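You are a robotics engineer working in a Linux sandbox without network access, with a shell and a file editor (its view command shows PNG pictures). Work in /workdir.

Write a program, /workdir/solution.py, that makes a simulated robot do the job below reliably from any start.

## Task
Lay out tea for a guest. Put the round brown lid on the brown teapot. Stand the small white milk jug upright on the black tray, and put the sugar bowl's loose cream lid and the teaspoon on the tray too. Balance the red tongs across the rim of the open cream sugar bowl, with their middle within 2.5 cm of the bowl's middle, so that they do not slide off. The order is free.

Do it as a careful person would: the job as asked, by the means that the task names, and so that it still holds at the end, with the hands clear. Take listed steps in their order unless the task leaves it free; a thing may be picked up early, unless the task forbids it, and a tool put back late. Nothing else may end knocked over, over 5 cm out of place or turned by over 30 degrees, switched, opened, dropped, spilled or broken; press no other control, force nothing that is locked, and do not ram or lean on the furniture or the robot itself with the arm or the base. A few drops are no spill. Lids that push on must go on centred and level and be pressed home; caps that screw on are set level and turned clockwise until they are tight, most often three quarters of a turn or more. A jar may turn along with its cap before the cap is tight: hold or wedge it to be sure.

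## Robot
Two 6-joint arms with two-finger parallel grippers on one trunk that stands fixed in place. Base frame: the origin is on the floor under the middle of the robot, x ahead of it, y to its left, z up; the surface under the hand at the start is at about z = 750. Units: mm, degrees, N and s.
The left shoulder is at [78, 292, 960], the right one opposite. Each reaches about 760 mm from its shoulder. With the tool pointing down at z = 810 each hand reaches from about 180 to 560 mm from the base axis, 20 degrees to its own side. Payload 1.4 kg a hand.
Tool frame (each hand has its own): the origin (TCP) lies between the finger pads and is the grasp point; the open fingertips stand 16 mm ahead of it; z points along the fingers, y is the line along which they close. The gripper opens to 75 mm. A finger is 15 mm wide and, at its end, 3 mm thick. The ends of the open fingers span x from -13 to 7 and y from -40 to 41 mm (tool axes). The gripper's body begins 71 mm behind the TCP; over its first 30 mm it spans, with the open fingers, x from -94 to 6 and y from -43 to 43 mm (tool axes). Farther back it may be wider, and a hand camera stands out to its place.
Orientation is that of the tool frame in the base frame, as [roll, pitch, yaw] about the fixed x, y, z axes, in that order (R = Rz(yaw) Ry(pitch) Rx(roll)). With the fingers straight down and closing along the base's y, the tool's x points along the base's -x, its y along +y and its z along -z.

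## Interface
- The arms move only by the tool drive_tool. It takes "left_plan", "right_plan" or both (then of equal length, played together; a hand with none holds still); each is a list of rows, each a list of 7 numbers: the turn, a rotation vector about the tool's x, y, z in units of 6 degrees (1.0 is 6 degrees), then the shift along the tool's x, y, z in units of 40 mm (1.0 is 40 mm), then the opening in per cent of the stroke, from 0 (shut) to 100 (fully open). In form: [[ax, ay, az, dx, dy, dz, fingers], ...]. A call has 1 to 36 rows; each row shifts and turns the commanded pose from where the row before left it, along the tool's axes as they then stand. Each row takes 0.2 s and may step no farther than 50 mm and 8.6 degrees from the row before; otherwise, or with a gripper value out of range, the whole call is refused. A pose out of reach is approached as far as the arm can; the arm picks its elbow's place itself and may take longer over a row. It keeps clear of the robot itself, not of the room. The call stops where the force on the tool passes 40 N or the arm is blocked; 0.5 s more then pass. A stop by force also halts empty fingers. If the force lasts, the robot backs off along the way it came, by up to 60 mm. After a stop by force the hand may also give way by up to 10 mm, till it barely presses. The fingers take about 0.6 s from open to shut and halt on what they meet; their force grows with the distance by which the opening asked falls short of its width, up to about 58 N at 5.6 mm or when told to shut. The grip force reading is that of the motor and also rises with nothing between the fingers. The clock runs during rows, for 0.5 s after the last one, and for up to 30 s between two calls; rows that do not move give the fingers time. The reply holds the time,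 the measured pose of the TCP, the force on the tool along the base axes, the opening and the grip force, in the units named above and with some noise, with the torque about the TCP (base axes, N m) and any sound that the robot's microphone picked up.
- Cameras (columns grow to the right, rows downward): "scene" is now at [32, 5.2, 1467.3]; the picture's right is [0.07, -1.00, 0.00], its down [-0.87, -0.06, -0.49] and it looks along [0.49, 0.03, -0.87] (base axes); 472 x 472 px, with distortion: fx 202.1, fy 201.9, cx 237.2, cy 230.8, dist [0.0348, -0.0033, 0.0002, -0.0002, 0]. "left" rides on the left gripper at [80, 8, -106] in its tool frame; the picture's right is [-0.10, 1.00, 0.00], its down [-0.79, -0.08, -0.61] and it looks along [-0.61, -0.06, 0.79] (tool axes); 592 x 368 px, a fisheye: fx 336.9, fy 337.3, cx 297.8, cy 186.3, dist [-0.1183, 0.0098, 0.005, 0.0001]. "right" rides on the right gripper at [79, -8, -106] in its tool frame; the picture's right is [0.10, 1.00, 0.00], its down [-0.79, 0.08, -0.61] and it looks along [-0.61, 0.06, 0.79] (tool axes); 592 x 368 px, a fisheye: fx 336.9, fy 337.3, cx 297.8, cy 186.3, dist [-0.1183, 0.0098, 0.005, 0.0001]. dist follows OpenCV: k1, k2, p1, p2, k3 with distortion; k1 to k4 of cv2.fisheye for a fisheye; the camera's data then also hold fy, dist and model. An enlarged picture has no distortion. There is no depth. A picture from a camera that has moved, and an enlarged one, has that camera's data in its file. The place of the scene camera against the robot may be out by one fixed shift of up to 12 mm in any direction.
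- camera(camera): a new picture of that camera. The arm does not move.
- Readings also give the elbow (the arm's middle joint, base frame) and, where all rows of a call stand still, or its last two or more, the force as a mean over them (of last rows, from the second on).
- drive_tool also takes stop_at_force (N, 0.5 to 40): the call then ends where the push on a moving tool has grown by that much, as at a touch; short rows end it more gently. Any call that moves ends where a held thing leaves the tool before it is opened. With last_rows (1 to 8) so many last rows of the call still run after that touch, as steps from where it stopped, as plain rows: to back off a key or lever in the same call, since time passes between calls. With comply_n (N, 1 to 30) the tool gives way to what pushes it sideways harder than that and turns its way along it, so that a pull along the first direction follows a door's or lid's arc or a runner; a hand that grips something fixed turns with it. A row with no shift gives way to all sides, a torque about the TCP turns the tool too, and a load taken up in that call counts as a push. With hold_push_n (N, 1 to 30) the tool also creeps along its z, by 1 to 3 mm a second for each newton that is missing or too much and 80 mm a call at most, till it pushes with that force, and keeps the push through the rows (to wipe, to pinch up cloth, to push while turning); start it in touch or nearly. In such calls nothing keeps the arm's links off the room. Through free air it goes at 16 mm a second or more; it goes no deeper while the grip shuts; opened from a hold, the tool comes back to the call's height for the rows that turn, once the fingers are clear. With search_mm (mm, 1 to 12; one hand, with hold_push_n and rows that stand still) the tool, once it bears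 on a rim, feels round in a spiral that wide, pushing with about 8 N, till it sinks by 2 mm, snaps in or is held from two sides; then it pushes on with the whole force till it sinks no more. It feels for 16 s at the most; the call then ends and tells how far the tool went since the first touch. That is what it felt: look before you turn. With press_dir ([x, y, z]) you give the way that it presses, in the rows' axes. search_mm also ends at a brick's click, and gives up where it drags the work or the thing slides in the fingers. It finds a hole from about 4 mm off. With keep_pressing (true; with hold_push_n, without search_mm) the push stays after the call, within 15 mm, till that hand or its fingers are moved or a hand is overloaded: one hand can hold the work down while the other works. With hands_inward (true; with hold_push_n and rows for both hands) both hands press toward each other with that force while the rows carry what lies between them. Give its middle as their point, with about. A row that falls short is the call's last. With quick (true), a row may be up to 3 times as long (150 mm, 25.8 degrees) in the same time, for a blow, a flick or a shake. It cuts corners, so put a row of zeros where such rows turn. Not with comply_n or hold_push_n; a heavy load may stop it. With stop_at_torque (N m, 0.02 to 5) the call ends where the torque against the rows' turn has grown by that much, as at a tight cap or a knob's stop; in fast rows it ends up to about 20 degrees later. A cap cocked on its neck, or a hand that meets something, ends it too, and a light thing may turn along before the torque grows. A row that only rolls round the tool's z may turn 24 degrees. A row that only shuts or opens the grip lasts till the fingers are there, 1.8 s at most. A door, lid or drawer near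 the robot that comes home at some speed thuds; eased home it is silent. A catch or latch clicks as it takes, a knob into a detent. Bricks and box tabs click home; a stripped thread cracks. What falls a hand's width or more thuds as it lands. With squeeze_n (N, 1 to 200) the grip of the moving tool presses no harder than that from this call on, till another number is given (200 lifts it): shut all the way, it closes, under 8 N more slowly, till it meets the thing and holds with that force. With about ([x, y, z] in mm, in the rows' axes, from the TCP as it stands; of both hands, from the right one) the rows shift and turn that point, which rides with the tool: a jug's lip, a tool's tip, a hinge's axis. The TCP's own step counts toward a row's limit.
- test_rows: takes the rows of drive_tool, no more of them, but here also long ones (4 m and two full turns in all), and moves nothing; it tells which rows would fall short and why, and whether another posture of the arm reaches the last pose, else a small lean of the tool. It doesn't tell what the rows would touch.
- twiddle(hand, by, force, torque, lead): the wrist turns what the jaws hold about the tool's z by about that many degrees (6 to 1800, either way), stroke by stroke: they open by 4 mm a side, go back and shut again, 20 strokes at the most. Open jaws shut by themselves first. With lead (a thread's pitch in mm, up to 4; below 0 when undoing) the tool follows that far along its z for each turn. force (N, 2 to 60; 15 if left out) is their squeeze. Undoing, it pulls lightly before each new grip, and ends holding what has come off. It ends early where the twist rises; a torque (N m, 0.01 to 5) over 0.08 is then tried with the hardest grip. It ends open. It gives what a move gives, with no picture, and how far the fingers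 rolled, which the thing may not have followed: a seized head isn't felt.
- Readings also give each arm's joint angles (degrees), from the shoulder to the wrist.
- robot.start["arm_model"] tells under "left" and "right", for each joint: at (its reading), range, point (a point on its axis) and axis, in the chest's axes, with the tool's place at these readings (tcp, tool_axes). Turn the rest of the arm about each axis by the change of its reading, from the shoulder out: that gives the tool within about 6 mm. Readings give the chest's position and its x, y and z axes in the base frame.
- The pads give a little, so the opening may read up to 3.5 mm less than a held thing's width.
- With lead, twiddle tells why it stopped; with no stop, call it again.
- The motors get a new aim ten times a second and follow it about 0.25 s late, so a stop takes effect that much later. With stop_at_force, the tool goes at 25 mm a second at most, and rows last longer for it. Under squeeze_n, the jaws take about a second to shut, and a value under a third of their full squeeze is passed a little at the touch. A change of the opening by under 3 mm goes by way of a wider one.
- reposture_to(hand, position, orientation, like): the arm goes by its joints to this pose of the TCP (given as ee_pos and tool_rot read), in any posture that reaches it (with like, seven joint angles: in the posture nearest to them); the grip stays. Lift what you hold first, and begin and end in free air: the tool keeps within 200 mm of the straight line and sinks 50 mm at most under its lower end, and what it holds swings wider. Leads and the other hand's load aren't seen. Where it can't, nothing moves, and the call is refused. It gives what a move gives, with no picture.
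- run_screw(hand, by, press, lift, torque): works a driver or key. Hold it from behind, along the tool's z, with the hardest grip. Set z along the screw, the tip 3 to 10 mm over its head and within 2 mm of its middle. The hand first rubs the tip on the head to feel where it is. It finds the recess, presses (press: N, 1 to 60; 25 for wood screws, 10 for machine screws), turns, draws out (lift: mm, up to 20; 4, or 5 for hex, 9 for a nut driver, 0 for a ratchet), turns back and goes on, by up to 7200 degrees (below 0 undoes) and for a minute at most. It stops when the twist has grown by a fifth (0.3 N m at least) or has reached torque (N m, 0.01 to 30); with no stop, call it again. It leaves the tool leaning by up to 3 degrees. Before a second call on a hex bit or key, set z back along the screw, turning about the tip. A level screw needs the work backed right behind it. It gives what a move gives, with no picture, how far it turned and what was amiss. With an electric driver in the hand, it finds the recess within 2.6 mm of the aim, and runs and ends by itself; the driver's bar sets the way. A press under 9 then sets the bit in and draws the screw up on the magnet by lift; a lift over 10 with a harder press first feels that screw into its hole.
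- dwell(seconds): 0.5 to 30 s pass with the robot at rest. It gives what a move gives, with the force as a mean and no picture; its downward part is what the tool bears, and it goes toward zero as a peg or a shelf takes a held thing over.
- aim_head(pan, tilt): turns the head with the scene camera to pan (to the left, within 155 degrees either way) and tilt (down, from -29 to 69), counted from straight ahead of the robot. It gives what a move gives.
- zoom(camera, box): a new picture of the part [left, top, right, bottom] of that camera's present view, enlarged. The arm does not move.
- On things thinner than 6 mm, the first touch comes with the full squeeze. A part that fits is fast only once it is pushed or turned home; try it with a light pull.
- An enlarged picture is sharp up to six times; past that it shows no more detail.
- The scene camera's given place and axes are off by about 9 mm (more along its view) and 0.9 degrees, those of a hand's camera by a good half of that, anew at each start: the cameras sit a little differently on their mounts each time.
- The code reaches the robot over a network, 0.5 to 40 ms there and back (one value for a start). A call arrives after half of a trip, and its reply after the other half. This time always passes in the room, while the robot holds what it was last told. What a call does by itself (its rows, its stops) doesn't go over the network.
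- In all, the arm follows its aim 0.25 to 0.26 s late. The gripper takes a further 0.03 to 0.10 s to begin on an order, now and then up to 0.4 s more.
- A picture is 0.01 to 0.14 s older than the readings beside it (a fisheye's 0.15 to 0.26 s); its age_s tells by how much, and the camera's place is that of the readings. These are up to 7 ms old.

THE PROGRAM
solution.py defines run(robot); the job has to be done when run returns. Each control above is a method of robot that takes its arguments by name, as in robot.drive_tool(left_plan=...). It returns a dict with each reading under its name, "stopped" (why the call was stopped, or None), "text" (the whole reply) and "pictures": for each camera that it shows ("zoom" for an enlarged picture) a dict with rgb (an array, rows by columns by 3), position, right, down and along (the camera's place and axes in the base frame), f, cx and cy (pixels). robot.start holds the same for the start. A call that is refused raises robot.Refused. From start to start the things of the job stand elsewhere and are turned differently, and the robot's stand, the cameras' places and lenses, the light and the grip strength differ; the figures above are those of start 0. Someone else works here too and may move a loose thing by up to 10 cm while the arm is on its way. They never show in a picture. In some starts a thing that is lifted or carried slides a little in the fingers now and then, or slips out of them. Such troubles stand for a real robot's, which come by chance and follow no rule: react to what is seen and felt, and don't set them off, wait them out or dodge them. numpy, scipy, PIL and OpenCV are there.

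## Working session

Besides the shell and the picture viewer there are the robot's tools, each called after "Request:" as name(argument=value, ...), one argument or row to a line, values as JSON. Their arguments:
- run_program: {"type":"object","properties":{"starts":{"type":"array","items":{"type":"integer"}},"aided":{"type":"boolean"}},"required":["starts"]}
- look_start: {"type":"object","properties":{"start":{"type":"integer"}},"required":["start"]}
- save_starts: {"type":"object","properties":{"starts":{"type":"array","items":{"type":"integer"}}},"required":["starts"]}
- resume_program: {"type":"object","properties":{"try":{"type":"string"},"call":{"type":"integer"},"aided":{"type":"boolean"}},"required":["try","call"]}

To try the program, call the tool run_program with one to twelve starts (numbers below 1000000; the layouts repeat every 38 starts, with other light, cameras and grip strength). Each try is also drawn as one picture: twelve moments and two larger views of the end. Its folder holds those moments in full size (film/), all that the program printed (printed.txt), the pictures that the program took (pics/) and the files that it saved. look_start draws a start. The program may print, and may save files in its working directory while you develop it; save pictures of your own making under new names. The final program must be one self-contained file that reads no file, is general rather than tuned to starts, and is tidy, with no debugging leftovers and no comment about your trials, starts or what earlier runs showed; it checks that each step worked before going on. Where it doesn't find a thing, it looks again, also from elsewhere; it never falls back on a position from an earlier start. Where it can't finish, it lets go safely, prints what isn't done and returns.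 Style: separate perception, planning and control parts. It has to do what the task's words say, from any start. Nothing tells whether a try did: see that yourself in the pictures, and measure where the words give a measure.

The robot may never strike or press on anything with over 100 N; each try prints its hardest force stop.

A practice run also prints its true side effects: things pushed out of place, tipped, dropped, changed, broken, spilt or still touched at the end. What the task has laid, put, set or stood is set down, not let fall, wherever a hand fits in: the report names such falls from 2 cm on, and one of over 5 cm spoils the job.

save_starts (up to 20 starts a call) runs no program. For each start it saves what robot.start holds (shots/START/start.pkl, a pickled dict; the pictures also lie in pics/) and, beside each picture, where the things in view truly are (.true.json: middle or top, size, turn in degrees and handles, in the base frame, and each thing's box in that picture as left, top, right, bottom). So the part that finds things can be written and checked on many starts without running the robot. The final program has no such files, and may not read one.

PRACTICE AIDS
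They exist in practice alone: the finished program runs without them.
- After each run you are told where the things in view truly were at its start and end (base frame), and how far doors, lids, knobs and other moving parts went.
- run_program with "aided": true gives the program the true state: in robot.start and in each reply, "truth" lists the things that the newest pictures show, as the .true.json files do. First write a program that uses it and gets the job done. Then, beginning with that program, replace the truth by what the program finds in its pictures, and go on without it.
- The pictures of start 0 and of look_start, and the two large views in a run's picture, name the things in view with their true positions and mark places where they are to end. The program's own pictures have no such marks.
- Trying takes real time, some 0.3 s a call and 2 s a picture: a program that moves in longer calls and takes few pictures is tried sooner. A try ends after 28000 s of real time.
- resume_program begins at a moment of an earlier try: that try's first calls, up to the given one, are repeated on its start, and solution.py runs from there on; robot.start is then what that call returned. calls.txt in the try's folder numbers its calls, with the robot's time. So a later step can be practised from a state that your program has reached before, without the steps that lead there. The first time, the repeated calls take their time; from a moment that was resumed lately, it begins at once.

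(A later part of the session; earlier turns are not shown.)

```bash
cd /workdir; cat parts/g_plan.py
```

```text
# ======================================================================================
# Planning
# ======================================================================================

def post(radius, top):
    return (0, 0, 0, 0, radius, top)


# Each thing as upright solids: the ends (x, y) of a stroke, its radius and its top, in the thing's frame.
SHAPES = {
    TEAPOT: [post(59, 68), post(53, 81), post(47, 89), post(37, 94), (55, 0, 98, 0, 8, 89), (-55, 0, -101, 0, 11, 95)],
    POT_LID: [post(36.5, 12), post(26, 19), post(10, 40)],
    BOWL_LID: [post(39.5, 12), post(26, 16), post(10, 36)],
    JUG: [post(37.5, 55), post(33, 72), post(31, 100), (36, 0, 71, 0, 7, 89), (-28, 0, -33, 0, 7, 100)],
    BOWL: [post(44.5, 50), post(40, 65)],
    TONGS: [(-86, 0, 77, 22, 8, 30), (-86, 0, 77, -22, 8, 30)],
    SPOON: [(-66, 0, 25, 0, 5, 13), (38, 0, 56, 0, 14, 14)],
    TRAY: [(-158, y, 158, y, 3, 22) for y in (-109, 109)] + [(x, -109, x, 109, 3, 22) for x in (-158, 158)],
}
ROBOT_BASE = np.array([(65, -460, 65, 460, 100, 905)], float)
# All the room in which a loose thing might stand.
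ANYWHERE = np.array([(400, 0, 400, 0, 900, DESK + 85)])
HOVER = 45.0
JOINT_RANGE = np.array([(-110, 110), (-88, 118), (14, 175), (-88, 88), (-88, 88), (-118, 118)], float)


@dataclass(frozen=True)
class Grip:
    """How to take a thing: the point between the pads, the opening to come with, and the width when held."""
    point: tuple
    gap: float
    held: tuple
    best_pitch: float
    across: bool = False
    skews: tuple = (0,)
    slides: tuple = (0,)


GRIPS = {
    POT_LID: Grip((0, 0, 33), 50, (12, 22), 32),
    BOWL_LID: Grip((0, 0, 30), 50, (12, 22), 25),
    JUG: Grip((0, 0, 78), 75, (52, 68), 25),
    SPOON: Grip((-4, 0, 8), 36, (1, 11), 10, True, (-20, -10, 0, 10, 20), (-30, -15, 0, 8)),
    TONGS: Grip((-2, 0, 14), 60, (8, 42), 10, True, (-8, 0, 8), (-20, -10, 0, 8)),
}


def solids_of(name, pose, parts=slice(None)):
    shape = np.array(SHAPES[name], float)[parts]
    ends = [pose.apply(np.c_[shape[:, i:i + 2], 0 * shape[:, 0]])[:, :2] for i in (0, 2)]
    return np.c_[ends[0], ends[1], shape[:, 4], shape[:, 5] + pose.p[2]]


def obstacles(things, *left_out):
    return np.concatenate([ROBOT_BASE] + [solids_of(name, pose) for name, pose in things.items() if name not in left_out])


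def beside_and_above(points, solids):
    """Level distance and height of points (..., n, 3) from each solid, as two (..., n, solids) arrays."""
    points, solids = points.astype(np.float32)[..., None], solids.astype(np.float32)
    x, y = points[..., 0, :] - solids[:, 0], points[..., 1, :] - solids[:, 1]
    dx, dy = solids[:, 2] - solids[:, 0], solids[:, 3] - solids[:, 1]
    share = np.clip((x * dx + y * dy) / (dx * dx + dy * dy + 1e-6), 0, 1)
    return np.sqrt((x - share * dx) ** 2 + (y - share * dy) ** 2) - solids[:, 4], points[..., 2, :] - solids[:, 5]


def clearance(points, solids):
    return np.maximum(*beside_and_above(points, solids)).min((-1, -2))


def block(xs, ys, zs):
    return np.stack(np.meshgrid(xs, ys, zs), -1).reshape(-1, 3).astype(float)


def block4(*axes):
    return [a.ravel().astype(float) for a in np.meshgrid(*axes)]


def hand_points(gap):
    """Points on the fingers, the gripper's body and its camera, in tool axes."""
    fingers = np.r_[finger_points(gap, -1)[::2], finger_points(gap, 1)[::2]]
    return np.r_[fingers, block(np.linspace(-94, 6, 5), np.linspace(-45, 45, 5), [-70]),
                 block([-94, -44, 6], [-45, 45], [-100]), block([-76, -12], [-32, 32], [-135, -170]),
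                 block([70, 88, 106], [-22, 0, 22], [-92, -128]), block([25, 48], [-15, 15], [-104])]


def underside(name):
    """Points round the lower outline of a thing, in its own frame."""
    points = []
    for x0, y0, x1, y1, radius, _ in SHAPES[name]:
        stroke = line((x0, y0, 0), (x1, y1, 0), 1 + int(np.hypot(x1 - x0, y1 - y0) / 18))
        points.append((stroke[:, None] + radius * ROUND[::6 if len(stroke) == 1 else 18]).reshape(-1, 3))
    return np.concatenate(points)


def placed(points, p, R):
    return np.einsum('...ij,nj->...ni', R, points) + p[..., None, :]


def strain(hand, p, R, reserve=5.0):
    """A cost that grows as poses near the limits of the arm, and is infinite within `reserve` mm or degrees of them."""
    joints, spare = joints_for(hand, p, R)
    margin = np.minimum(joints - JOINT_RANGE[:, 0], JOINT_RANGE[:, 1] - joints).min(-1)
    cost = 3 * ramp(spare, 22, 4) + 3 * ramp(margin, 18, 6) + (joints[..., 4] / 45) ** 2 + (joints[..., 5] / 90) ** 2
    return np.where(np.minimum(spare, margin) > reserve, cost, np.inf)


def crowding(gaps):
    return np.where(gaps > 3, 12 * ramp(gaps, 24, 3) ** 2, np.inf)


def reach_costs(hand, p, R):
    """The strain of coming straight down to each pose."""
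    return np.maximum(strain(hand, p, R), strain(hand, p + HOVER * UP, R))


def support_of(name, z):
    """The thing that bears another whose foot is at height z; None for the desk or the tray."""
    return {POT_LID: TEAPOT, TONGS: BOWL}.get(name) if z > DESK + 30 else None


def hand_costs(name, p, R, support, things, load=np.zeros((0, 3))):
    """The cost of the open hand's nearness to the desk and the things, with the points of its load."""
    body = hand_points(GRIPS[name].gap)
    upper = placed(body[body[:, 2] < -15], p, R)
    costs = crowding(clearance(placed(np.r_[body, load], p, R), obstacles(things, name, support)))
    costs += crowding(upper[:, body[body[:, 2] < -15, 2] < -30, 2].min(-1) - DESK)
    return costs + crowding(clearance(upper, solids_of(support, things[support]))) if support in things else costs


def grasps(name, things):
    """All ways to take a thing as (cost, hand, tool pose), cheapest first."""
    grip, pose, found = GRIPS[name], things[name], []
    own_yaw, support = bearing(pose.R[:, 0]), support_of(name, pose.p[2])
    for hand in HANDS:
        if grip.across:
            skew, pitch, along, flip = block4(grip.skews, np.arange(-30, 61, 5), grip.slides, (0, 180))
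            yaw, costs = own_yaw + flip + skew, (skew / 12) ** 2 + (along / 20) ** 2
        else:
            swing, pitch, along, costs = block4(np.arange(-90, 91, 10), np.arange(10, 66, 5), [0], [0])
            yaw = bearing(pose.p - SHOULDERS[hand]) + swing
        R = pointing(yaw, pitch)
        p = pose.apply(grip.point + along[:, None] * [1, 0, 0]) - R @ PAD
        costs = costs + ((pitch - grip.best_pitch) / 20) ** 2 + reach_costs(hand, p, R)
        if name == JUG:
            costs[np.abs(np.sin(np.radians(yaw - own_yaw))) > 0.8] = np.inf
        p, R, costs = (a[np.isfinite(costs)] for a in (p, R, costs))
        costs += hand_costs(name, p, R, support, things)
        if name == JUG:
            costs += crowding(clearance(placed(hand_points(grip.held[1]), p, R), solids_of(JUG, pose, slice(3, 5))) + 2) / 2
        found += [(costs[i], hand, Pose(p[i], R[i])) for i in np.flatnonzero(np.isfinite(costs))]
    return sorted(found, key=lambda item: item[0])


def gripped(name, tool, pose):
    """Where a thing sits in the tool's axes once the fingers have centred it and turned a long one along them."""
    if GRIPS[name].across:
        pad, spin = tool.apply(PAD), yawed(wrap(2 * (bearing(tool.R[:, 1]) - 90 - bearing(pose.R[:, 0]))) / 2)
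        pose = Pose(pad + spin @ (pose.p - pad), spin @ pose.R)
    held = tool.inverse() @ pose
    return held.shifted(vec(0, -held.apply(GRIPS[name].point)[1], 0))


def moved_along(grasp, name, old, new):
    """The same grasp for a thing that is at `new` instead of `old`."""
    point, spin = GRIPS[name].point, yawed(bearing(new.R[:, 0]) - bearing(old.R[:, 0]))
    return Pose(new.apply(point) + spin @ (grasp.p - old.apply(point)), spin @ grasp.R)


@dataclass
class Seats:
    """Places where a point of a thing may be set down, and what each costs."""
    places: np.ndarray
    costs: np.ndarray
    point: np.ndarray = field(default_factory=lambda: np.zeros(3))


GOALS = {POT_LID: TEAPOT, BOWL_LID: TRAY, SPOON: TRAY, JUG: TRAY, TONGS: BOWL}
TRAY_PLACES = {JUG: vec(25, -90, 0), BOWL_LID: vec(-30, 110, 0), SPOON: vec(0, 15, 0)}
HANDY_PLACE = vec(420, 0, DESK)


def final_seats(name, things):
    goal = things[GOALS[name]]
    if name == POT_LID:
        return Seats(lid_on(goal).p[None], np.zeros(1))
    if name == TONGS:
        return Seats(goal.p[None] + TONGS_SEAT * UP, np.zeros(1), TONGS_MIDDLE)
    places = goal.apply(block(np.arange(-120, 121, 20), np.arange(-72, 73, 18), [TRAY_FLOOR - DESK]))
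    return Seats(places, (span(places - goal.p - TRAY_PLACES[name]) / 90) ** 2)


def handy_seats(bare):
    """Places on the bare desk, best where both hands reach with ease."""
    return Seats(bare, (span(bare - HANDY_PLACE) / 70) ** 2)


def placings(name, hand, held, seats, things):
    """Ways to set down a thing that sits at `held` in the tool's axes, as (cost, its pose), cheapest first."""
    places, upright = seats.places, held.R.T
    swings = np.arange(-90, 91, 10.0 if len(places) == 1 else 22.5)
    yaws = bearing(places - SHOULDERS[hand])[:, None] + swings - bearing(upright[:, 1]) + 90
    R = Rotation.from_euler('z', yaws.reshape(-1, 1), degrees=True).as_matrix() @ upright
    p = np.repeat(places, len(swings), 0) - R @ held.apply(seats.point)
    costs = np.repeat(seats.costs, len(swings)) + reach_costs(hand, p, R)
    order = np.argsort(costs)[:min(250, np.isfinite(costs).sum())]
    p, R, costs = p[order], R[order], costs[order]
    costs += hand_costs(name, p, R, support_of(name, places[0, 2]), things, held.apply(underside(name)))
    return [(costs[i], Pose(p[i], R[i]) @ held) for i in np.argsort(costs) if np.isfinite(costs[i])]


def sweep(hand, start, goal, bulge, count):
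    """Poses from start to goal round the shoulder, bulging outward by so many mm; the wrist stays unwound."""
    ends = []
    for pose in (start, goal):
        arm, yaw = pose.p - SHOULDERS[hand], bearing(pose.R[:, 1]) - 90
        ends.append(np.r_[bearing(arm), span(arm), pose.p[2], wrap(yaw - bearing(arm))])
    share = np.linspace(0, 1, count)
    angle, radius, z, yaw = (ends[0] + share[:, None] * (ends[1] - ends[0])).T
    p = level(SHOULDERS[hand]) + (radius + bulge * np.sin(np.pi * share))[:, None] * heading(angle) + z[:, None] * UP
    first, last = (yawed(-end[0] - end[3]) @ pose.R for end, pose in zip(ends, (start, goal)))
    tilts = Rotation.from_rotvec(share[:, None] * rotvec_of(last @ first.T), degrees=True).as_matrix() @ first
    return p, Rotation.from_euler('z', (angle + yaw)[:, None], degrees=True).as_matrix() @ tilts


def route(hand, start, goal, body, solids, margin):
    """The lowest way between two poses that keeps `margin` above everything: (cost, poses), or None."""
    best = None
    for bulge in (0, -50, 50, -110, -180):
        p, R = sweep(hand, start, goal, bulge, 25)
        beside, above = beside_and_above(placed(body, p, R), solids)
        leeway = np.minimum(span(p - start.p), span(p - goal.p))[:, None, None] / 2 + 4
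        lift = np.where(beside < np.minimum(margin, leeway), margin - above, 0).max((1, 2)).clip(0)
        run = np.r_[0, np.cumsum(span(np.diff(p, axis=0)) + 2)]
        lift = (lift - np.maximum(np.abs(run - run[:, None]) - 15, 0)).max(1)
        p = p + lift[:, None] * UP
        cost = (run[-1] + np.trapezoid(lift, run) / 15) / 250
        if np.isfinite(strain(hand, p[1:], R[1:], 1.0)).all() and (best is None or cost < best[0]):
            best = cost, [Pose(*pose) for pose in zip(p, R)] + [goal]
    return best


@dataclass
class Move:
    """Take a thing with one hand at `grasp` and set it down on one of the seats."""
    cost: float
    name: str
    hand: str
    grasp: Pose
    seats: Seats
    goal: Pose
    final: bool = True


LIFT = 28.0


def plan_carry(name, hand, start, held, seats, things):
    """The cheapest way to bring a held thing over a seat: (cost, the thing's pose there, tool poses), or None."""
    body = np.r_[hand_points(GRIPS[name].held[1]), held.apply(underside(name))]
    for cost, goal in placings(name, hand, held, seats, things)[:4]:
        if way := route(hand, start, (goal @ held.inverse()).shifted(LIFT * UP), body, obstacles(things, name), 20):
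            return cost + way[0], goal, way[1]
    return None


def plan_move(name, seats, things, failed):
    """The cheapest move of a thing to one of the seats, or None; grasps like those of failed moves cost more."""
    def with_failures(cost, hand, grasp):
        return cost + 3 * sum(move.name == name and move.grasp.angle_to(grasp) < 12 for move in failed), hand, grasp

    best, tried = None, set()
    for cost, hand, grasp in sorted((with_failures(*item) for item in grasps(name, things)), key=lambda item: item[0]):
        held = gripped(name, grasp, things[name])
        kind = (hand, round(grasp.R[2, 2], 2)) + (() if name in LIDS else (round(held.R[1, 0] * 2), held.R[0, 0] > 0))
        if best and cost + 1.5 > best.cost:
            break
        if kind not in tried and (carry := plan_carry(name, hand, grasp.shifted(LIFT * UP), held, seats, things)):
            if not best or cost + carry[0] < best.cost:
                best = Move(cost + carry[0], name, hand, grasp, seats, carry[1])
        tried.add(kind)
    return best


def choose_move(todo, things, bare, failed):
    """The first easy move, or else the easiest; a thing that can't well go straight to its goal is first put handy."""
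    moves = []
    for name in todo:
        if move := plan_move(name, final_seats(name, things), things, failed):
            moves.append(move)
            if move.cost < 9:
                return move
    for name in todo:
        if move := len(bare) and plan_move(name, handy_seats(bare), things, failed):
            if then := plan_move(name, final_seats(name, things), {**things, name: move.goal}, failed):
                moves.append(replace(move, cost=max(move.cost, then.cost) + 3, final=False))
    return min(moves, key=lambda move: move.cost, default=None)


def is_done(name, things):
    """Whether a thing is where the job wants it."""
    if name not in things or GOALS[name] not in things:
        return False
    pose, goal = things[name], things[GOALS[name]]
    if GOALS[name] == TRAY:
        return on_tray(goal, pose.apply(underside(name) * (0.8 if name == SPOON else 0.6)))
    middle = pose.apply(TONGS_MIDDLE) if name == TONGS else pose.p
    return bool(support_of(name, pose.p[2])) and span(middle - goal.p) < 16


def first_look_pose(name, hand, grasp, things):
    """A pose over a grasp from which to check the thing; a little farther back where there is room, to see more."""
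    over = grasp.shifted((HOVER + 10 * (name == JUG)) * UP)
    back = over.shifted(-30 * ramp(grasp.R[2, 0], -0.3, -0.6) * unit(level(grasp.R[:, 2])))
    room = clearance(back.apply(hand_points(GRIPS[name].gap)), obstacles(things)) > 22
    return back if room and np.isfinite(strain(hand, back.p, back.R)) else over


def look_pose(hand, mount, style, things):
    """The pose of a style (pitch, swing, height) from which a hand's camera has most rims in clear view."""
    pitch, swing, z = style
    rims = np.array([rim_centre(name, pose) for name, pose in things.items()])
    best = None
    for angle in np.arange(-45, 56, 5.0) * (1 if hand == 'right' else -1):
        for radius in range(300, 561, 20):
            pose = Pose(level(SHOULDERS[hand]) + radius * heading(angle) + z * UP, pointing(angle + swing, pitch))
            seen = (pose @ mount).local(rims)
            distance = np.linalg.norm(seen, axis=1)
            u, v = np.degrees(np.arctan2(seen[:, :2].T, seen[:, 2]))
            clear = np.maximum(ramp(v, 2, -6), ramp(np.abs(u), 14, 6) * ramp(v, 20, 12))
            score = (clear * ramp(v, -32, -22) * ramp(np.abs(u), 52, 40) * ramp(distance, 600, 300)).sum()
            score -= 0.2 * strain(hand, pose.p, pose.R)
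            if best is None or score > best[0]:
                best = score, pose
    return best[1]
```

```bash
cd /workdir; cat parts/d_stencil.py parts/f_calib.py; cat dev/rec.py dev/lib.py dev/ed.py dev/f.sh dev/sum.py dev/hv.py dev/t39.py
```

```text
# ---- Other things are found by stencils: points that lie on them and points that lie beside them ----

def line(a, b, count):
    return np.linspace(vec(*a), vec(*b), count)


def oval(x, along, across, z, count):
    return vec(x, 0, z) + heading(np.arange(count) * 360.0 / count) * [along, across, 0]


def both_sides(points):
    return np.r_[points, points * [1, -1, 1]]


def sides(weight, points):
    """An outline along a line of points and its mirror image."""
    return weight, both_sides(points), both_sides(unit(np.cross(UP, np.gradient(points, axis=0))))


def frame(half_x, half_y, z):
    side = np.r_[line((-half_x, half_y, z), (half_x, half_y, z), 24), line((half_x, 0, z), (half_x, half_y, z), 8),
                 line((-half_x, 0, z), (-half_x, half_y, z), 8)]
    return both_sides(side)


@dataclass(frozen=True, eq=False)
class Stencil:
    """Groups of (layer, weight, points) and outlines as (weight, points, normals), in the thing's frame."""
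    groups: tuple
    outlines: tuple = ()

    def terms(self, view, pose):
        """(layer, points, weights) for a thing at a pose; its score is the sum of their weighted means."""
        return ([(layer, pose.apply(points), np.full((len(points), 1), weight)) for layer, weight, points in self.groups]
                + [('bold edges', pose.apply(points), weight * edge_weights(view, pose, points, normals))
                   for weight, points, normals in self.outlines])

    def score(self, view, places, yaws):
        """Scores for every place (n, 3) and yaw (m,), as an (m, n) array."""
        middle = places.mean(0)
        return np.stack([sum(weighted_mean(view, view.layer(layer), points + (places - middle)[:, None], weights)
                             for layer, points, weights in self.terms(view, standing(*middle, yaw))) for yaw in yaws])

    def refine(self, view, guess, reach, swing, rounds=3):
        """The best pose and its score within `reach` mm and `swing` degrees of a guess."""
        place, yaw, score = guess.p, bearing(guess.R[:, 0]), 0.0
        for _ in range(rounds):
            steps = np.linspace(-reach, reach, 2 * int(np.clip(reach / 2, 3, 12)) + 1)
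            places = place + np.stack(np.meshgrid(steps, steps, [0.0]), -1).reshape(-1, 3)
            yaws = yaw + np.linspace(-swing, swing, 2 * int(np.clip(swing / 2.5, 2, 8)) + 1)
            scores = self.score(view, places, yaws)
            i, j = np.unravel_index(scores.argmax(), scores.shape)
            place, yaw, score = places[j], yaws[i], scores[i, j]
            reach, swing = steps[1] - steps[0], yaws[1] - yaws[0]
        return standing(*place, yaw), score

    def search(self, plan, z, yaws, shrink=2, count=3):
        """The best few (pose, score) anywhere in a plan view, best first."""
        middle = vec(*plan.pose.p[:2], z)
        half, images, maps = 250 // shrink if shrink > 2 else 120 // shrink, {}, []
        for layer in {term[0] for term in self.terms(plan, standing(*middle))}:
            image = np.atleast_3d(plan.layer(layer)) * plan.valid[..., None]
            images[layer] = [blur(channel, 0.8 * shrink)[::shrink, ::shrink].copy() for channel in cv2.split(image)]
        for yaw in yaws:
            kernels = {layer: np.zeros((2 * half + 1, 2 * half + 1, len(images[layer])), np.float32) for layer in images}
            for layer, points, weights in self.terms(plan, standing(*middle, yaw)):
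                offsets = np.round((plan.project(points) - plan.project(middle)) / shrink).astype(int) + half
                np.add.at(kernels[layer], (offsets[:, 1], offsets[:, 0]), weights / len(points))
            maps.append(sum(cv2.filter2D(image, -1, kernel, borderType=cv2.BORDER_CONSTANT)
                            for layer in images for image, kernel in zip(images[layer], cv2.split(kernels[layer]))))
        found = []
        for pixel in peaks(np.max(maps, 0), count, 14 // shrink + 5):
            yaw = yaws[np.argmax([m[int(pixel[1]), int(pixel[0])] for m in maps])]
            found.append(self.refine(plan, standing(*plan.at_height(pixel * shrink, z)[0], yaw), 14, 5))
        return sorted(found, key=lambda item: -item[1])


TRAY_HALF = vec(161, 112)
TRAY_FLOOR = DESK + 5
TONGS_RED = np.r_[both_sides(np.r_[line((-62, 7, 17), (18, 16, 17), 20), line((56, 21, 17), (78, 22, 17), 8)]),
                  line((-88, 0, 17), (-68, 0, 17), 6)]
SPOON_HANDLE = np.r_[line((-66, 4.8, 3), (-40, 4, 5), 7), line((-36, 3.9, 5), (18, 2.2, 10), 12)]
SPOON_BOWL = oval(46, 23, 14, 11, 28)[1:13]
STENCILS = {
    TONGS: Stencil((('scarlet', 1.0, TONGS_RED),
                    ('scarlet', -0.5, np.r_[both_sides(np.r_[line((-62, 19, 17), (18, 28, 17), 10),
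                                                             line((30, 18, 17), (42, 19, 17), 4),
                                                             line((92, 16, 17), (92, 28, 17), 3)]),
                                            line((0, 0, 17), (80, 0, 17), 10), line((-102, -4, 17), (-102, 4, 17), 3)]))),
    SPOON: Stencil((('glint', 0.2, oval(46, 5, 3, 5, 6)), ('scarlet', -1.5, oval(46, 12, 7, 5, 12))),
                   (sides(0.5, SPOON_HANDLE), sides(0.5, SPOON_BOWL), sides(-0.2, line((-96, 4, 2), (-78, 4, 2), 5)))),
    TRAY: Stencil((('black', 0.5, frame(*TRAY_HALF - 4, 14)), ('black', 0.5, frame(*TRAY_HALF - 14, 10)),
                   ('black', -0.4, frame(*TRAY_HALF + 5, 14)), ('black', -0.3, frame(*TRAY_HALF + 16, 10)))),
}
POT_HANDLE = np.array([(64, 0, 82), (78, 0, 83), (91, 0, 77), (99, 0, 64), (99, 0, 50), (90, 0, 37), (76, 0, 29)], float)
POT_SPOUT = line((-66, 0, 44), (-103, 0, 89), 7)
JUG_HANDLE = np.array([(38, 0, 84), (48, 0, 86), (58, 0, 83), (67, 0, 74), (71, 0, 62), (68, 0, 50), (58, 0, 39)], float)
JUG_SPOUT = both_sides(line((-37.5, 1, 98.5), (-32, 8.5, 98.5), 5))


def yaw_of_teapot(plan, place):
    yaws = np.arange(0.0, 360.0, 3.0)
    stencil = Stencil((('brown', 1.0, POT_HANDLE), ('brown', 1.0, POT_SPOUT),
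                       ('brown', -0.4, both_sides(np.r_[POT_HANDLE[2:5], POT_SPOUT[3:]] + [0, 20, 0]))))
    return yaws[stencil.score(plan, place[None], yaws).argmax()]


def yaw_of_jug(plan, place):
    yaws = np.arange(0.0, 360.0, 3.0)
    stencil = Stencil((('china', 0.2, JUG_HANDLE), ('china', -0.15, both_sides(JUG_HANDLE + [0, 13, 0])),
                       ('light', 1.0, JUG_SPOUT), ('light', -1.0, line((-29, -5, 98.5), (-29, 5, 98.5), 5))))
    return yaws[stencil.score(plan, place[None], yaws).argmax()]


# ======================================================================================
# Calibration
# ======================================================================================

# An arm's errors: six joint zeros, sag at shoulder, elbow and wrist, and the camera's turn on its mount.
ARM_MEAN = vec(0, 0, 0, 0, 0, 0, 0.25, 0.1, 0.5, -0.25, -0.3, 0)
ARM_SPREAD = vec(0.9, 1.1, 1.5, 2.2, 1.3, 3.2, 0.2, 0.2, 0.35, 0.5, 0.4, 0.3)
HEAD_SPREAD = vec(12, 12, 15, 1, 1, 1)
PLAY = 0.25


@dataclass
class ArmModel:
    """Maps the motors' reading of a hand's pose to where the hand truly is, and back."""
    hand: str
    mount: Pose = None
    errors: np.ndarray = field(default_factory=ARM_MEAN.copy)

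    def true(self, reading):
        joints = joints_for(self.hand, reading.p, reading.R)[0]
        levers = np.sin(np.radians(np.cumsum(joints[1:4]))) * [UPPER_ARM, FOREARM[0], 150]
        sag = self.errors[6:9] * np.cumsum(levers[::-1])[::-1] / [400, 300, 100]
        return pose_at(self.hand, joints + self.errors[:6] + np.r_[0, sag, 0, 0])

    def reading_for(self, true):
        reading = true
        for _ in range(5):
            reached = self.true(reading)
            reading = Pose(reading.p + true.p - reached.p, true.R @ reached.R.T @ reading.R)
        return reading

    def camera(self, reading):
        tips, R = FINGER_APEXES.mean(0), turn(self.errors[9:])
        return self.true(reading) @ Pose(tips - R @ tips, R) @ self.mount


@dataclass
class Look:
    """A hand camera's picture with the hand's reading."""
    hand: str
    reading: Pose
    view: View


def corrected(pose, errors):
    return Pose(pose.p + errors[:3], turn(errors[3:]) @ pose.R)


def rough_turn(looks, arm, things):
    """The turn of a hand camera, in its own axes, that brings most expected rims onto rims in its pictures."""
    reach, steps = 90, np.arange(-11, 11.1, 0.7)
    turns = np.stack(np.meshgrid(steps, steps, np.arange(-8, 8.1, 2)), -1).reshape(-1, 3)
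    matrices = Rotation.from_rotvec(turns, degrees=True).as_matrix()
    score = -0.002 * (turns**2).sum(1)
    for look in looks:
        view = look.view.seen_from(arm.camera(look.reading))
        for name, pose in things.items():
            centre = rim_centre(name, pose)
            if np.abs(view.project(centre) - view.centre).max() < 330 and np.linalg.norm(centre - view.pose.p) < 560:
                votes = cv2.dilate(np.maximum(rim_votes(view, name, pose, reach) - 0.3, 0), np.ones((15, 15)))
                shifts = view.project(view.pose.apply(view.pose.local(centre) @ matrices)) - view.project(centre)
                score = score + sample(np.pad(blur(votes, 3), 1), shifts + reach + 1)
    return turns[score.argmax()]


def sight_near(view, name, guess, reach, rise=20.0, lean=0.0):
    """Find a round thing within `reach` pixels of where it is expected; None if it isn't in view."""
    centre = rim_centre(name, guess)
    if view.shows(outline(view, RIMS[name][0], guess)[0]).mean() < 0.3:
        return None
    shift = peaks(rim_votes(view, name, guess, reach), 1, 1)[0] - reach
    there = view.pose.p + view.rays(view.project(centre) + shift)[0] * np.linalg.norm(centre - view.pose.p)
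    return fit_round(view, name, guess.shifted(there - centre), rise, lean)


def miss_in_sigmas(expected, measured, focal):
    """Differences between two points in a camera's axes, scaled by how well a rim's centre is measured."""
    distance = np.linalg.norm(measured)
    along = (expected - measured) @ measured / distance
    return np.r_[(expected - measured - along * measured / distance) * focal / distance / 0.7, along / distance / 0.015]


class Calibration:
    """Corrects the head camera and both arms, so that all cameras agree on where the round things stand."""

    def __init__(self, plan, names):
        self.head = np.zeros(6)
        self.arms = {hand: ArmModel(hand) for hand in HANDS}
        self.plan_pose = plan.pose
        self.landmarks = {name: plan.pose.local(rim_centre(name, pose)) for name, pose in names.items()}
        self.matches = []

    def things(self, head):
        camera, found = corrected(self.plan_pose, head), {}
        for name, seen in self.landmarks.items():
            ray = camera.R @ seen
            x, y, _ = camera.p + ray * (DESK + RIMS[name][0].height - camera.p[2]) / ray[2]
            found[name] = standing(x, y)
        return found

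    def match(self, looks, turns, reach):
        self.matches = []
        for index, look in enumerate(looks):
            camera = self.arms[look.hand].camera(look.reading)
            view = look.view.seen_from(Pose(camera.p, camera.R @ turn(turns[look.hand])))
            for name, pose in self.things(self.head).items():
                near = np.linalg.norm(pose.p - camera.p) < 600
                seen = near and sight_near(view, name, pose, reach, lean=0.5 if reach < 15 else 4.0)
                if seen and seen.support > 0.5:
                    self.matches.append((index, name, view.pose.local(rim_centre(name, seen.pose))))

    def adjust(self, looks):
        """Least squares over all errors; each look may also have a little play of its own."""
        def unpack(x):
            arms = {hand: replace(self.arms[hand], errors=ARM_MEAN + ARM_SPREAD * part)
                    for hand, part in zip(HANDS, np.split(x[6:6 + 2 * len(ARM_MEAN)], 2))}
            return x[:6] * HEAD_SPREAD, arms, x[6 + 2 * len(ARM_MEAN):].reshape(-1, 3) * PLAY

        def misses(x):
            head, arms, play = unpack(x)
            things = self.things(head)
            cameras = [corrected(arms[look.hand].camera(look.reading), np.r_[0, 0, 0, own])
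                       for look, own in zip(looks, play)]
            return np.array([miss_in_sigmas(cameras[i].local(rim_centre(name, things[name])), seen,
                                            looks[i].view.focal[0]) for i, name, seen in self.matches]).reshape(-1, 4)

        x = np.zeros(6 + 2 * len(ARM_MEAN) + 3 * len(looks))
        for tolerance in (1000, 30, 10, 4, 3, 3):
            miss = misses(x)
            slope = np.stack([(misses(x + 0.01 * e) - miss).ravel() / 0.01 for e in np.eye(len(x))], 1)
            weight = np.repeat(1 / (1 + (miss**2).sum(1) / tolerance**2), 4)
            x -= np.linalg.solve(slope.T * weight @ slope + np.eye(len(x)), slope.T @ (weight * miss.ravel()) + x)
        self.head, self.arms, _ = unpack(x)
        return np.linalg.norm(misses(x), axis=1)

    def solve(self, looks):
        """Returns, for each hand, how many rims in its looks agree with the result."""
        turns = {hand: rough_turn([look for look in looks if look.hand == hand], arm, self.things(self.head))
                 for hand, arm in self.arms.items()}
        for reach in (22, 12, 5):
            self.match(looks, turns, reach)
            misses = self.adjust(looks)
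            turns = dict.fromkeys(HANDS, np.zeros(3))
        agreed = [looks[match[0]].hand for match, miss in zip(self.matches, misses) if miss < 4]
        return {hand: agreed.count(hand) for hand in HANDS}


import pickle, time, traceback
class Rec:
    def __init__(s, robot):
        s._r = robot; s.start = robot.start; s.Refused = robot.Refused; s.log = [('start', s._clean(robot.start))]; s.f = open('dbg.txt', 'w'); s.t = 0; s.last = {}; s.potyaw = 0
    def _clean(s, r):
        d = {k: v for k, v in r.items() if k != 'pictures'}; d['pictures'] = {k: dict(v) for k, v in r.get('pictures', {}).items()}; return d
    def tr(s, d):
        T = {t['name']: t for t in d.get('truth') or [] if 'centre' in t and 'yaw' in t}
        for n, t in T.items():
            if n not in SHAPES: continue
            now = np.r_[t['centre'], t.get('tilt') or 0]
            if n in s.last and np.abs(now - s.last[n]).max() > (0.5 if n == 'teapot lid' else 1.5):
                extra = now[:3] - vec(*s.last['teapot'][:2], 0) - 2.8 * heading(s.potyaw) if n == 'teapot lid' and 'teapot' in s.last and now[2] > 830 else ''
                print('%d        TRUE' % len(s.log), n, now, t['yaw'], extra, file=s.f, flush=True)
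            if n not in s.last or np.abs(now - s.last[n]).max() > (0.5 if n == 'teapot lid' else 1.5): s.last[n] = now
            if n == 'teapot': s.potyaw = t['yaw']
    def __getattr__(s, name):
        def call(**kw):
            r = getattr(s._r, name)(**kw); d = s._clean(r); d['args'] = kw; s.tr(d); s.log.append((name, d)); s.t = r.get('time_s', s.t); return r
        return call
REC = None
def dbg(*a):
    np.set_printoptions(precision=2, suppress=True, linewidth=200)
    print('%d %.1f' % (len(REC.log) - 1, REC.t), *[round(float(x), 2) if isinstance(x, (float, np.floating)) else x for x in a], file=REC.f, flush=True)
_run = run
OUT = []; _J = []; _pp = lambda p: (p.p, p.R)
_init, _look, _desk = Job.__init__, Cameras.look, Cameras.desk
def _init2(j, r): _init(j, r); _J.append(j)
def _things(): return {n: _pp(p) for n, p in _J[-1].things.items()} if _J else {}
def _look2(c, arm):
    v = _look(c, arm); OUT.append(dict(i=len(REC.log) - 1, kind='hand', hand=arm.hand, pose=_pp(v.pose), tool=_pp(arm.where()), mount=_pp(arm.model.mount), gap=c.motors.gap(arm.hand), things=_things(), truth=REC.log[-1][1].get('truth'), load=arm.load, held=arm.held and _pp(arm.held))); return v
def _desk2(c):
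    i = len(REC.log); v = _desk(c); OUT.append(dict(i=i, kind='plan', head=c.head.copy(), things=_things(), truth=REC.log[i][1].get('truth'))); return v
Job.__init__, Cameras.look, Cameras.desk = _init2, _look2, _desk2
def run(robot):
    global REC
    REC = Rec(robot)
    try: _run(REC)
    except Exception:
        dbg(traceback.format_exc()); print('CRASH', traceback.format_exc()[-300:])
    finally:
        pickle.dump(REC.log, open('log.pkl', 'wb')); pickle.dump(OUT, open('views.pkl', 'wb'))
import os,sys,glob,pickle,time,json
sys.path.insert(0,'/workdir/dev')
for _f in sorted(glob.glob('/workdir/parts/[a-y]_*.py')): exec(compile(open(_f).read(),_f,'exec'))
from truth import truth as _truth
def truth(s): return _truth(s%38)
np.set_printoptions(precision=2,suppress=True,linewidth=170)
def load(run): return pickle.load(open(f'/workdir/runs/{run}/log.pkl','rb'))
def pic(d): return View(next(iter(d['pictures'].values())))
def u8(im): return np.ascontiguousarray(np.clip(im,0,255).astype(np.uint8))
def draw(im,uv,s=1,col=(0,255,0),r=14):
    for u in np.atleast_2d(uv):
        if np.all(np.abs(u)<1e4): cv2.circle(im,tuple(int(k) for k in np.round(((u+.5)*s-.5)*16)),r,col,-1,cv2.LINE_AA,4)
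def save(name,ims,n):
    ims=[u8(i if i.ndim==3 else np.dstack([i]*3)) for i in ims]; h=max(i.shape[0] for i in ims); w=max(i.shape[1] for i in ims)
    ims=[np.pad(i,((0,h-i.shape[0]),(0,w-i.shape[1]),(0,0))) for i in ims]
    ims+=[ims[0]*0]*(-len(ims)%n)
    cv2.imwrite('/workdir/v/'+name+'.png',np.vstack([np.hstack(ims[i:i+n]) for i in range(0,len(ims),n)])[:,:,::-1])
S9=[49,51,53,57,65,69,70,71,72,73,74]
def dbg(*a):
    if os.environ.get("D"): print(*[round(float(x),3) if isinstance(x,(float,np.floating)) else x for x in a],end=" ")
from replay import replay
def views(run,kind):
    L=load(run)
    for o in replay(run):
        if o['kind']!=kind: continue
        o=dict(o); o['things']={n:Pose(*p) for n,p in o['things'].items()}
        if kind=='hand':
            v=pic(L[o['i']][1]); hide_gripper(v,Pose(*o['mount']),o['gap']); o['view']=v.seen_from(Pose(*o['pose'])); o['tool']=Pose(*o['tool'])
        else:
            ov=pic(L[o['i']][1]); T=[pic(d) for t,d in L[o['i']+1:o['i']+9]]
            for t in T: match_exposure(t,ov)
            cam=corrected(ov.pose,o['head']); o['view']=plan_view([v.seen_from(cam) for v in T+[ov]],cam.p,(130,900),(-560,720))
        yield o
def sub(p,a,b):
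    p='/workdir/parts/'+p; s=open(p).read(); assert s.count(a)==1,(p,a,s.count(a)); open(p,'w').write(s.replace(a,b))
#!/bin/bash
# f.sh run from to [pattern to drop]
awk -v a=$2 -v b=$3 '$1+0>=a && $1+0<=b' /workdir/runs/$1/dbg.txt | grep -v -E "${4:-nudge| miss |creep|survey|mount|calib|   tongs 0|   spoon [01]}" | cut -c1-${W:-170}
"""one line per run: final truth checks"""
import sys,glob,pickle,numpy as np,re
for d in sorted(glob.glob('/workdir/runs/%s_*'%sys.argv[1])):
    t=open(d+'/dbg.txt').read()
    f=lambda pat:' '.join(re.findall(pat,t))
    print(d[14:],'| lid',f(r'lid above (\S+)'),'| touch',f(r'touch (\S+)'),'| check',f(r'check lid (\S+ \S+)'),'| minloc',min(re.findall(r'locate [a-z ]+ ([\d.]+)',t) or ['']),'| spoon',f(r'  spoon (\S+)'),'|',f(r'(?m)^(\d+) \S+ (?:SETBACK|      stop)'))
from lib import *
ims=[]
for spec in sys.argv[1:]:
    run,idx=spec.split(':'); want=list(map(int,idx.split(',')))
    for o in views(run,'hand'):
        if o['i'] not in want: continue
        v=o['view']; im=u8((v.rgb/255)**.7*255+~v.valid[...,None]*vec(0,0,30))
        for n,p in o['things'].items():
            if n in RIMS: draw(im,outline(v,RIMS[n][0],p)[0][::3],r=10)
            elif n==TONGS: draw(im,v.project(p.apply(STENCILS[n].groups[0][2]))[::2],r=10)
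            elif n==SPOON: draw(im,v.project(p.apply(np.r_[SPOON_HANDLE,SPOON_BOWL]))[::2],r=10)
        cv2.putText(im,run[4:]+' '+str(o['i']),(80,20),0,.6,(0,255,255)); ims.append(im[:330,50:540])
save('a',ims,3)
from lib import *
# lid-vs-pot vision error against truth in all seat looks
ims=[]
for run in sys.argv[1:]:
    for o in views(run,'hand'):
        if o['load']!=POT_LID or span(o['tool'].p-o['things'][TEAPOT].p)>50: continue
        v=o['view']; T={t['name']:t for t in o['truth']}
        lid=o['tool']@round_in_hand(v.seen_from(o['tool'].inverse()@v.pose),POT_LID,Pose(*o['held']))
        s=sight_close(v,TEAPOT,o['things'][TEAPOT],16,4.0,.5,[(POT_LID,lid)])
        est=lid.apply(8*UP)-rim_centre(TEAPOT,s.pose)
        true=vec(*T[POT_LID]['centre'])-vec(*T[TEAPOT]['centre'])-2.8*heading(T[TEAPOT]['yaw'])+[0,0,797-839.3-12]
        a=unit(level(o['tool'].R[:,2])); e=est-true
        print(run[4:],o['i'],'pitch %.0f sup %.2f h %.0f err along %.1f across %.1f z %.1f'%(np.degrees(np.arccos(-o['tool'].R[2,2])),s.support,true[2]-2.7,e@a,e@np.cross(UP,a),e[2]))
        if abs(e@a)>float(os.environ.get('E',2.5)):
            im=u8((v.rgb/255)**.5*255)
            im=cv2.resize(im,None,fx=1.5,fy=1.5,interpolation=cv2.INTER_CUBIC)
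            draw(im,v.project(s.pose.apply(contours(v,TEAPOT,s.pose,True,[(POT_LID,lid)])[0][1]))[::2],1.5,r=12); draw(im,v.project(lid.apply(contours(v,POT_LID,lid,True)[0][1]))[::2],1.5,(0,255,255),r=12)
            im=u8(im[:290,250:650]); cv2.putText(im,'%s %d'%(run[9:],o['i']),(0,280),0,.6,(0,255,255)); ims.append(im)
if ims: save('a',ims[:16],4)
```

```bash
cd /workdir/dev; time python3 t39.py $(ls ../runs | grep -E '^(018|020)')
```

```text
start15 74 pitch 39 sup 0.80 h 30 err along -0.5 across 0.4 z 0.3
start15 80 pitch 40 sup 0.82 h 22 err along 0.1 across -0.3 z 0.1
start19 72 pitch 30 sup 0.70 h 43 err along -0.2 across -0.2 z 0.6
start19 78 pitch 31 sup 0.67 h 19 err along 0.2 across -0.1 z -0.6
start19 133 pitch 30 sup 0.70 h 26 err along 0.3 across 0.0 z 0.9
start19 136 pitch 29 sup 0.68 h 42 err along 1.1 across 0.7 z -0.5
start19 141 pitch 29 sup 0.67 h 23 err along 0.5 across -0.3 z -1.2
start25 144 pitch 36 sup 0.72 h 43 err along 0.5 across -0.0 z 0.1
start25 149 pitch 36 sup 0.81 h 17 err along -7.4 across 0.4 z -3.8
start25 161 pitch 35 sup 0.83 h 16 err along 1.0 across 0.0 z -0.7
start28 72 pitch 30 sup 0.81 h 39 err along -1.5 across 0.0 z 0.9
start28 77 pitch 30 sup 0.76 h 21 err along -1.2 across -0.1 z -0.4
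start5 73 pitch 46 sup 0.72 h 41 err along 0.4 across -1.2 z -1.1
start5 79 pitch 47 sup 0.82 h 20 err along 1.7 across -1.6 z -0.8
start5 99 pitch 45 sup 0.81 h 20 err along 0.1 across -1.1 z 0.1
start5 110 pitch 47 sup 0.80 h 16 err along 2.2 across -0.9 z -1.1
start6 82 pitch 29 sup 0.63 h 44 err along -1.8 across -0.4 z 1.0
start6 87 pitch 29 sup 0.72 h 20 err along -1.9 across -0.4 z 0.4
start7 71 pitch 29 sup 0.85 h 40 err along -0.6 across -0.4 z 0.2
start7 78 pitch 30 sup 0.87 h 19 err along 0.9 across -0.4 z -0.4
start8 81 pitch 29 sup 0.90 h 45 err along -1.1 across -0.8 z 0.7
start8 87 pitch 30 sup 0.91 h 21 err along -1.1 across -1.0 z 0.4
start0 71 pitch 30 sup 0.86 h 46 err along 0.3 across -0.5 z 0.1
start0 75 pitch 30 sup 0.89 h 20 err along -1.3 across -0.3 z -0.1
start10 90 pitch 28 sup 0.85 h 34 err along -1.7 across -0.7 z 0.5
start10 96 pitch 29 sup 0.83 h 18 err along -1.8 across -0.4 z -0.4
start10 111 pitch 29 sup 0.85 h 19 err along -1.1 across -1.1 z 0.1
start11 71 pitch 30 sup 0.78 h 46 err along 0.7 across -1.0 z 0.0
start11 77 pitch 31 sup 0.86 h 19 err along -0.9 across -0.5 z 0.3
start12 323 pitch 55 sup 0.70 h 39 err along 15.1 across -1.4 z -7.4
start12 328 pitch 55 sup 0.75 h 23 err along 9.2 across -1.0 z -1.0
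start12 351 pitch 52 sup 0.75 h 18 err along 10.3 across -0.7 z -1.8
start12 365 pitch 52 sup 0.73 h 18 err along 0.8 across 0.4 z -6.2
start13 82 pitch 35 sup 0.69 h 37 err along 0.5 across -0.7 z -1.0
start13 88 pitch 33 sup 0.72 h 20 err along 1.6 across 0.1 z -0.6
start13 101 pitch 36 sup 0.75 h 19 err along 1.2 across 0.2 z -0.2
start3 71 pitch 45 sup 0.39 h 43 err along -2.2 across -2.2 z -4.2
start3 141 pitch 45 sup 0.41 h 43 err along -0.7 across -0.5 z -3.5
start3 204 pitch 49 sup 0.44 h 42 err along 10.2 across -1.2 z -9.4
start3 269 pitch 45 sup 0.44 h 43 err along 1.6 across 0.3 z -5.0
start3 335 pitch 50 sup 0.26 h 35 err along 6.1 across -2.4 z -6.9
start31 72 pitch 33 sup 0.78 h 43 err along 0.3 across -0.4 z 0.4
start31 75 pitch 32 sup 0.80 h 18 err along -3.1 across -0.5 z 3.6
start31 86 pitch 35 sup 0.80 h 13 err along -0.5 across 0.4 z -0.1
start31 97 pitch 35 sup 0.82 h 21 err along 0.1 across 0.3 z 0.1
start33 73 pitch 47 sup 0.75 h 35 err along 9.3 across -1.3 z -2.2
start33 77 pitch 47 sup 0.77 h 25 err along 1.8 across -1.6 z -1.0
start33 85 pitch 51 sup 0.70 h 27 err along 13.9 across -2.8 z -5.3
start33 108 pitch 47 sup 0.81 h 20 err along 2.1 across -0.8 z 0.1
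start34 71 pitch 35 sup 0.60 h 47 err along 0.0 across -0.8 z 1.6
start34 76 pitch 34 sup 0.75 h 19 err along 0.8 across 0.1 z -0.4
start36 71 pitch 29 sup 0.75 h 40 err along -0.2 across -0.5 z 0.8
start36 76 pitch 30 sup 0.74 h 20 err along -1.3 across 0.6 z 0.7
start36 87 pitch 29 sup 0.76 h 15 err along -0.8 across -0.5 z 0.7
real	0m25.768s
user	0m23.795s
sys	0m1.411s
```

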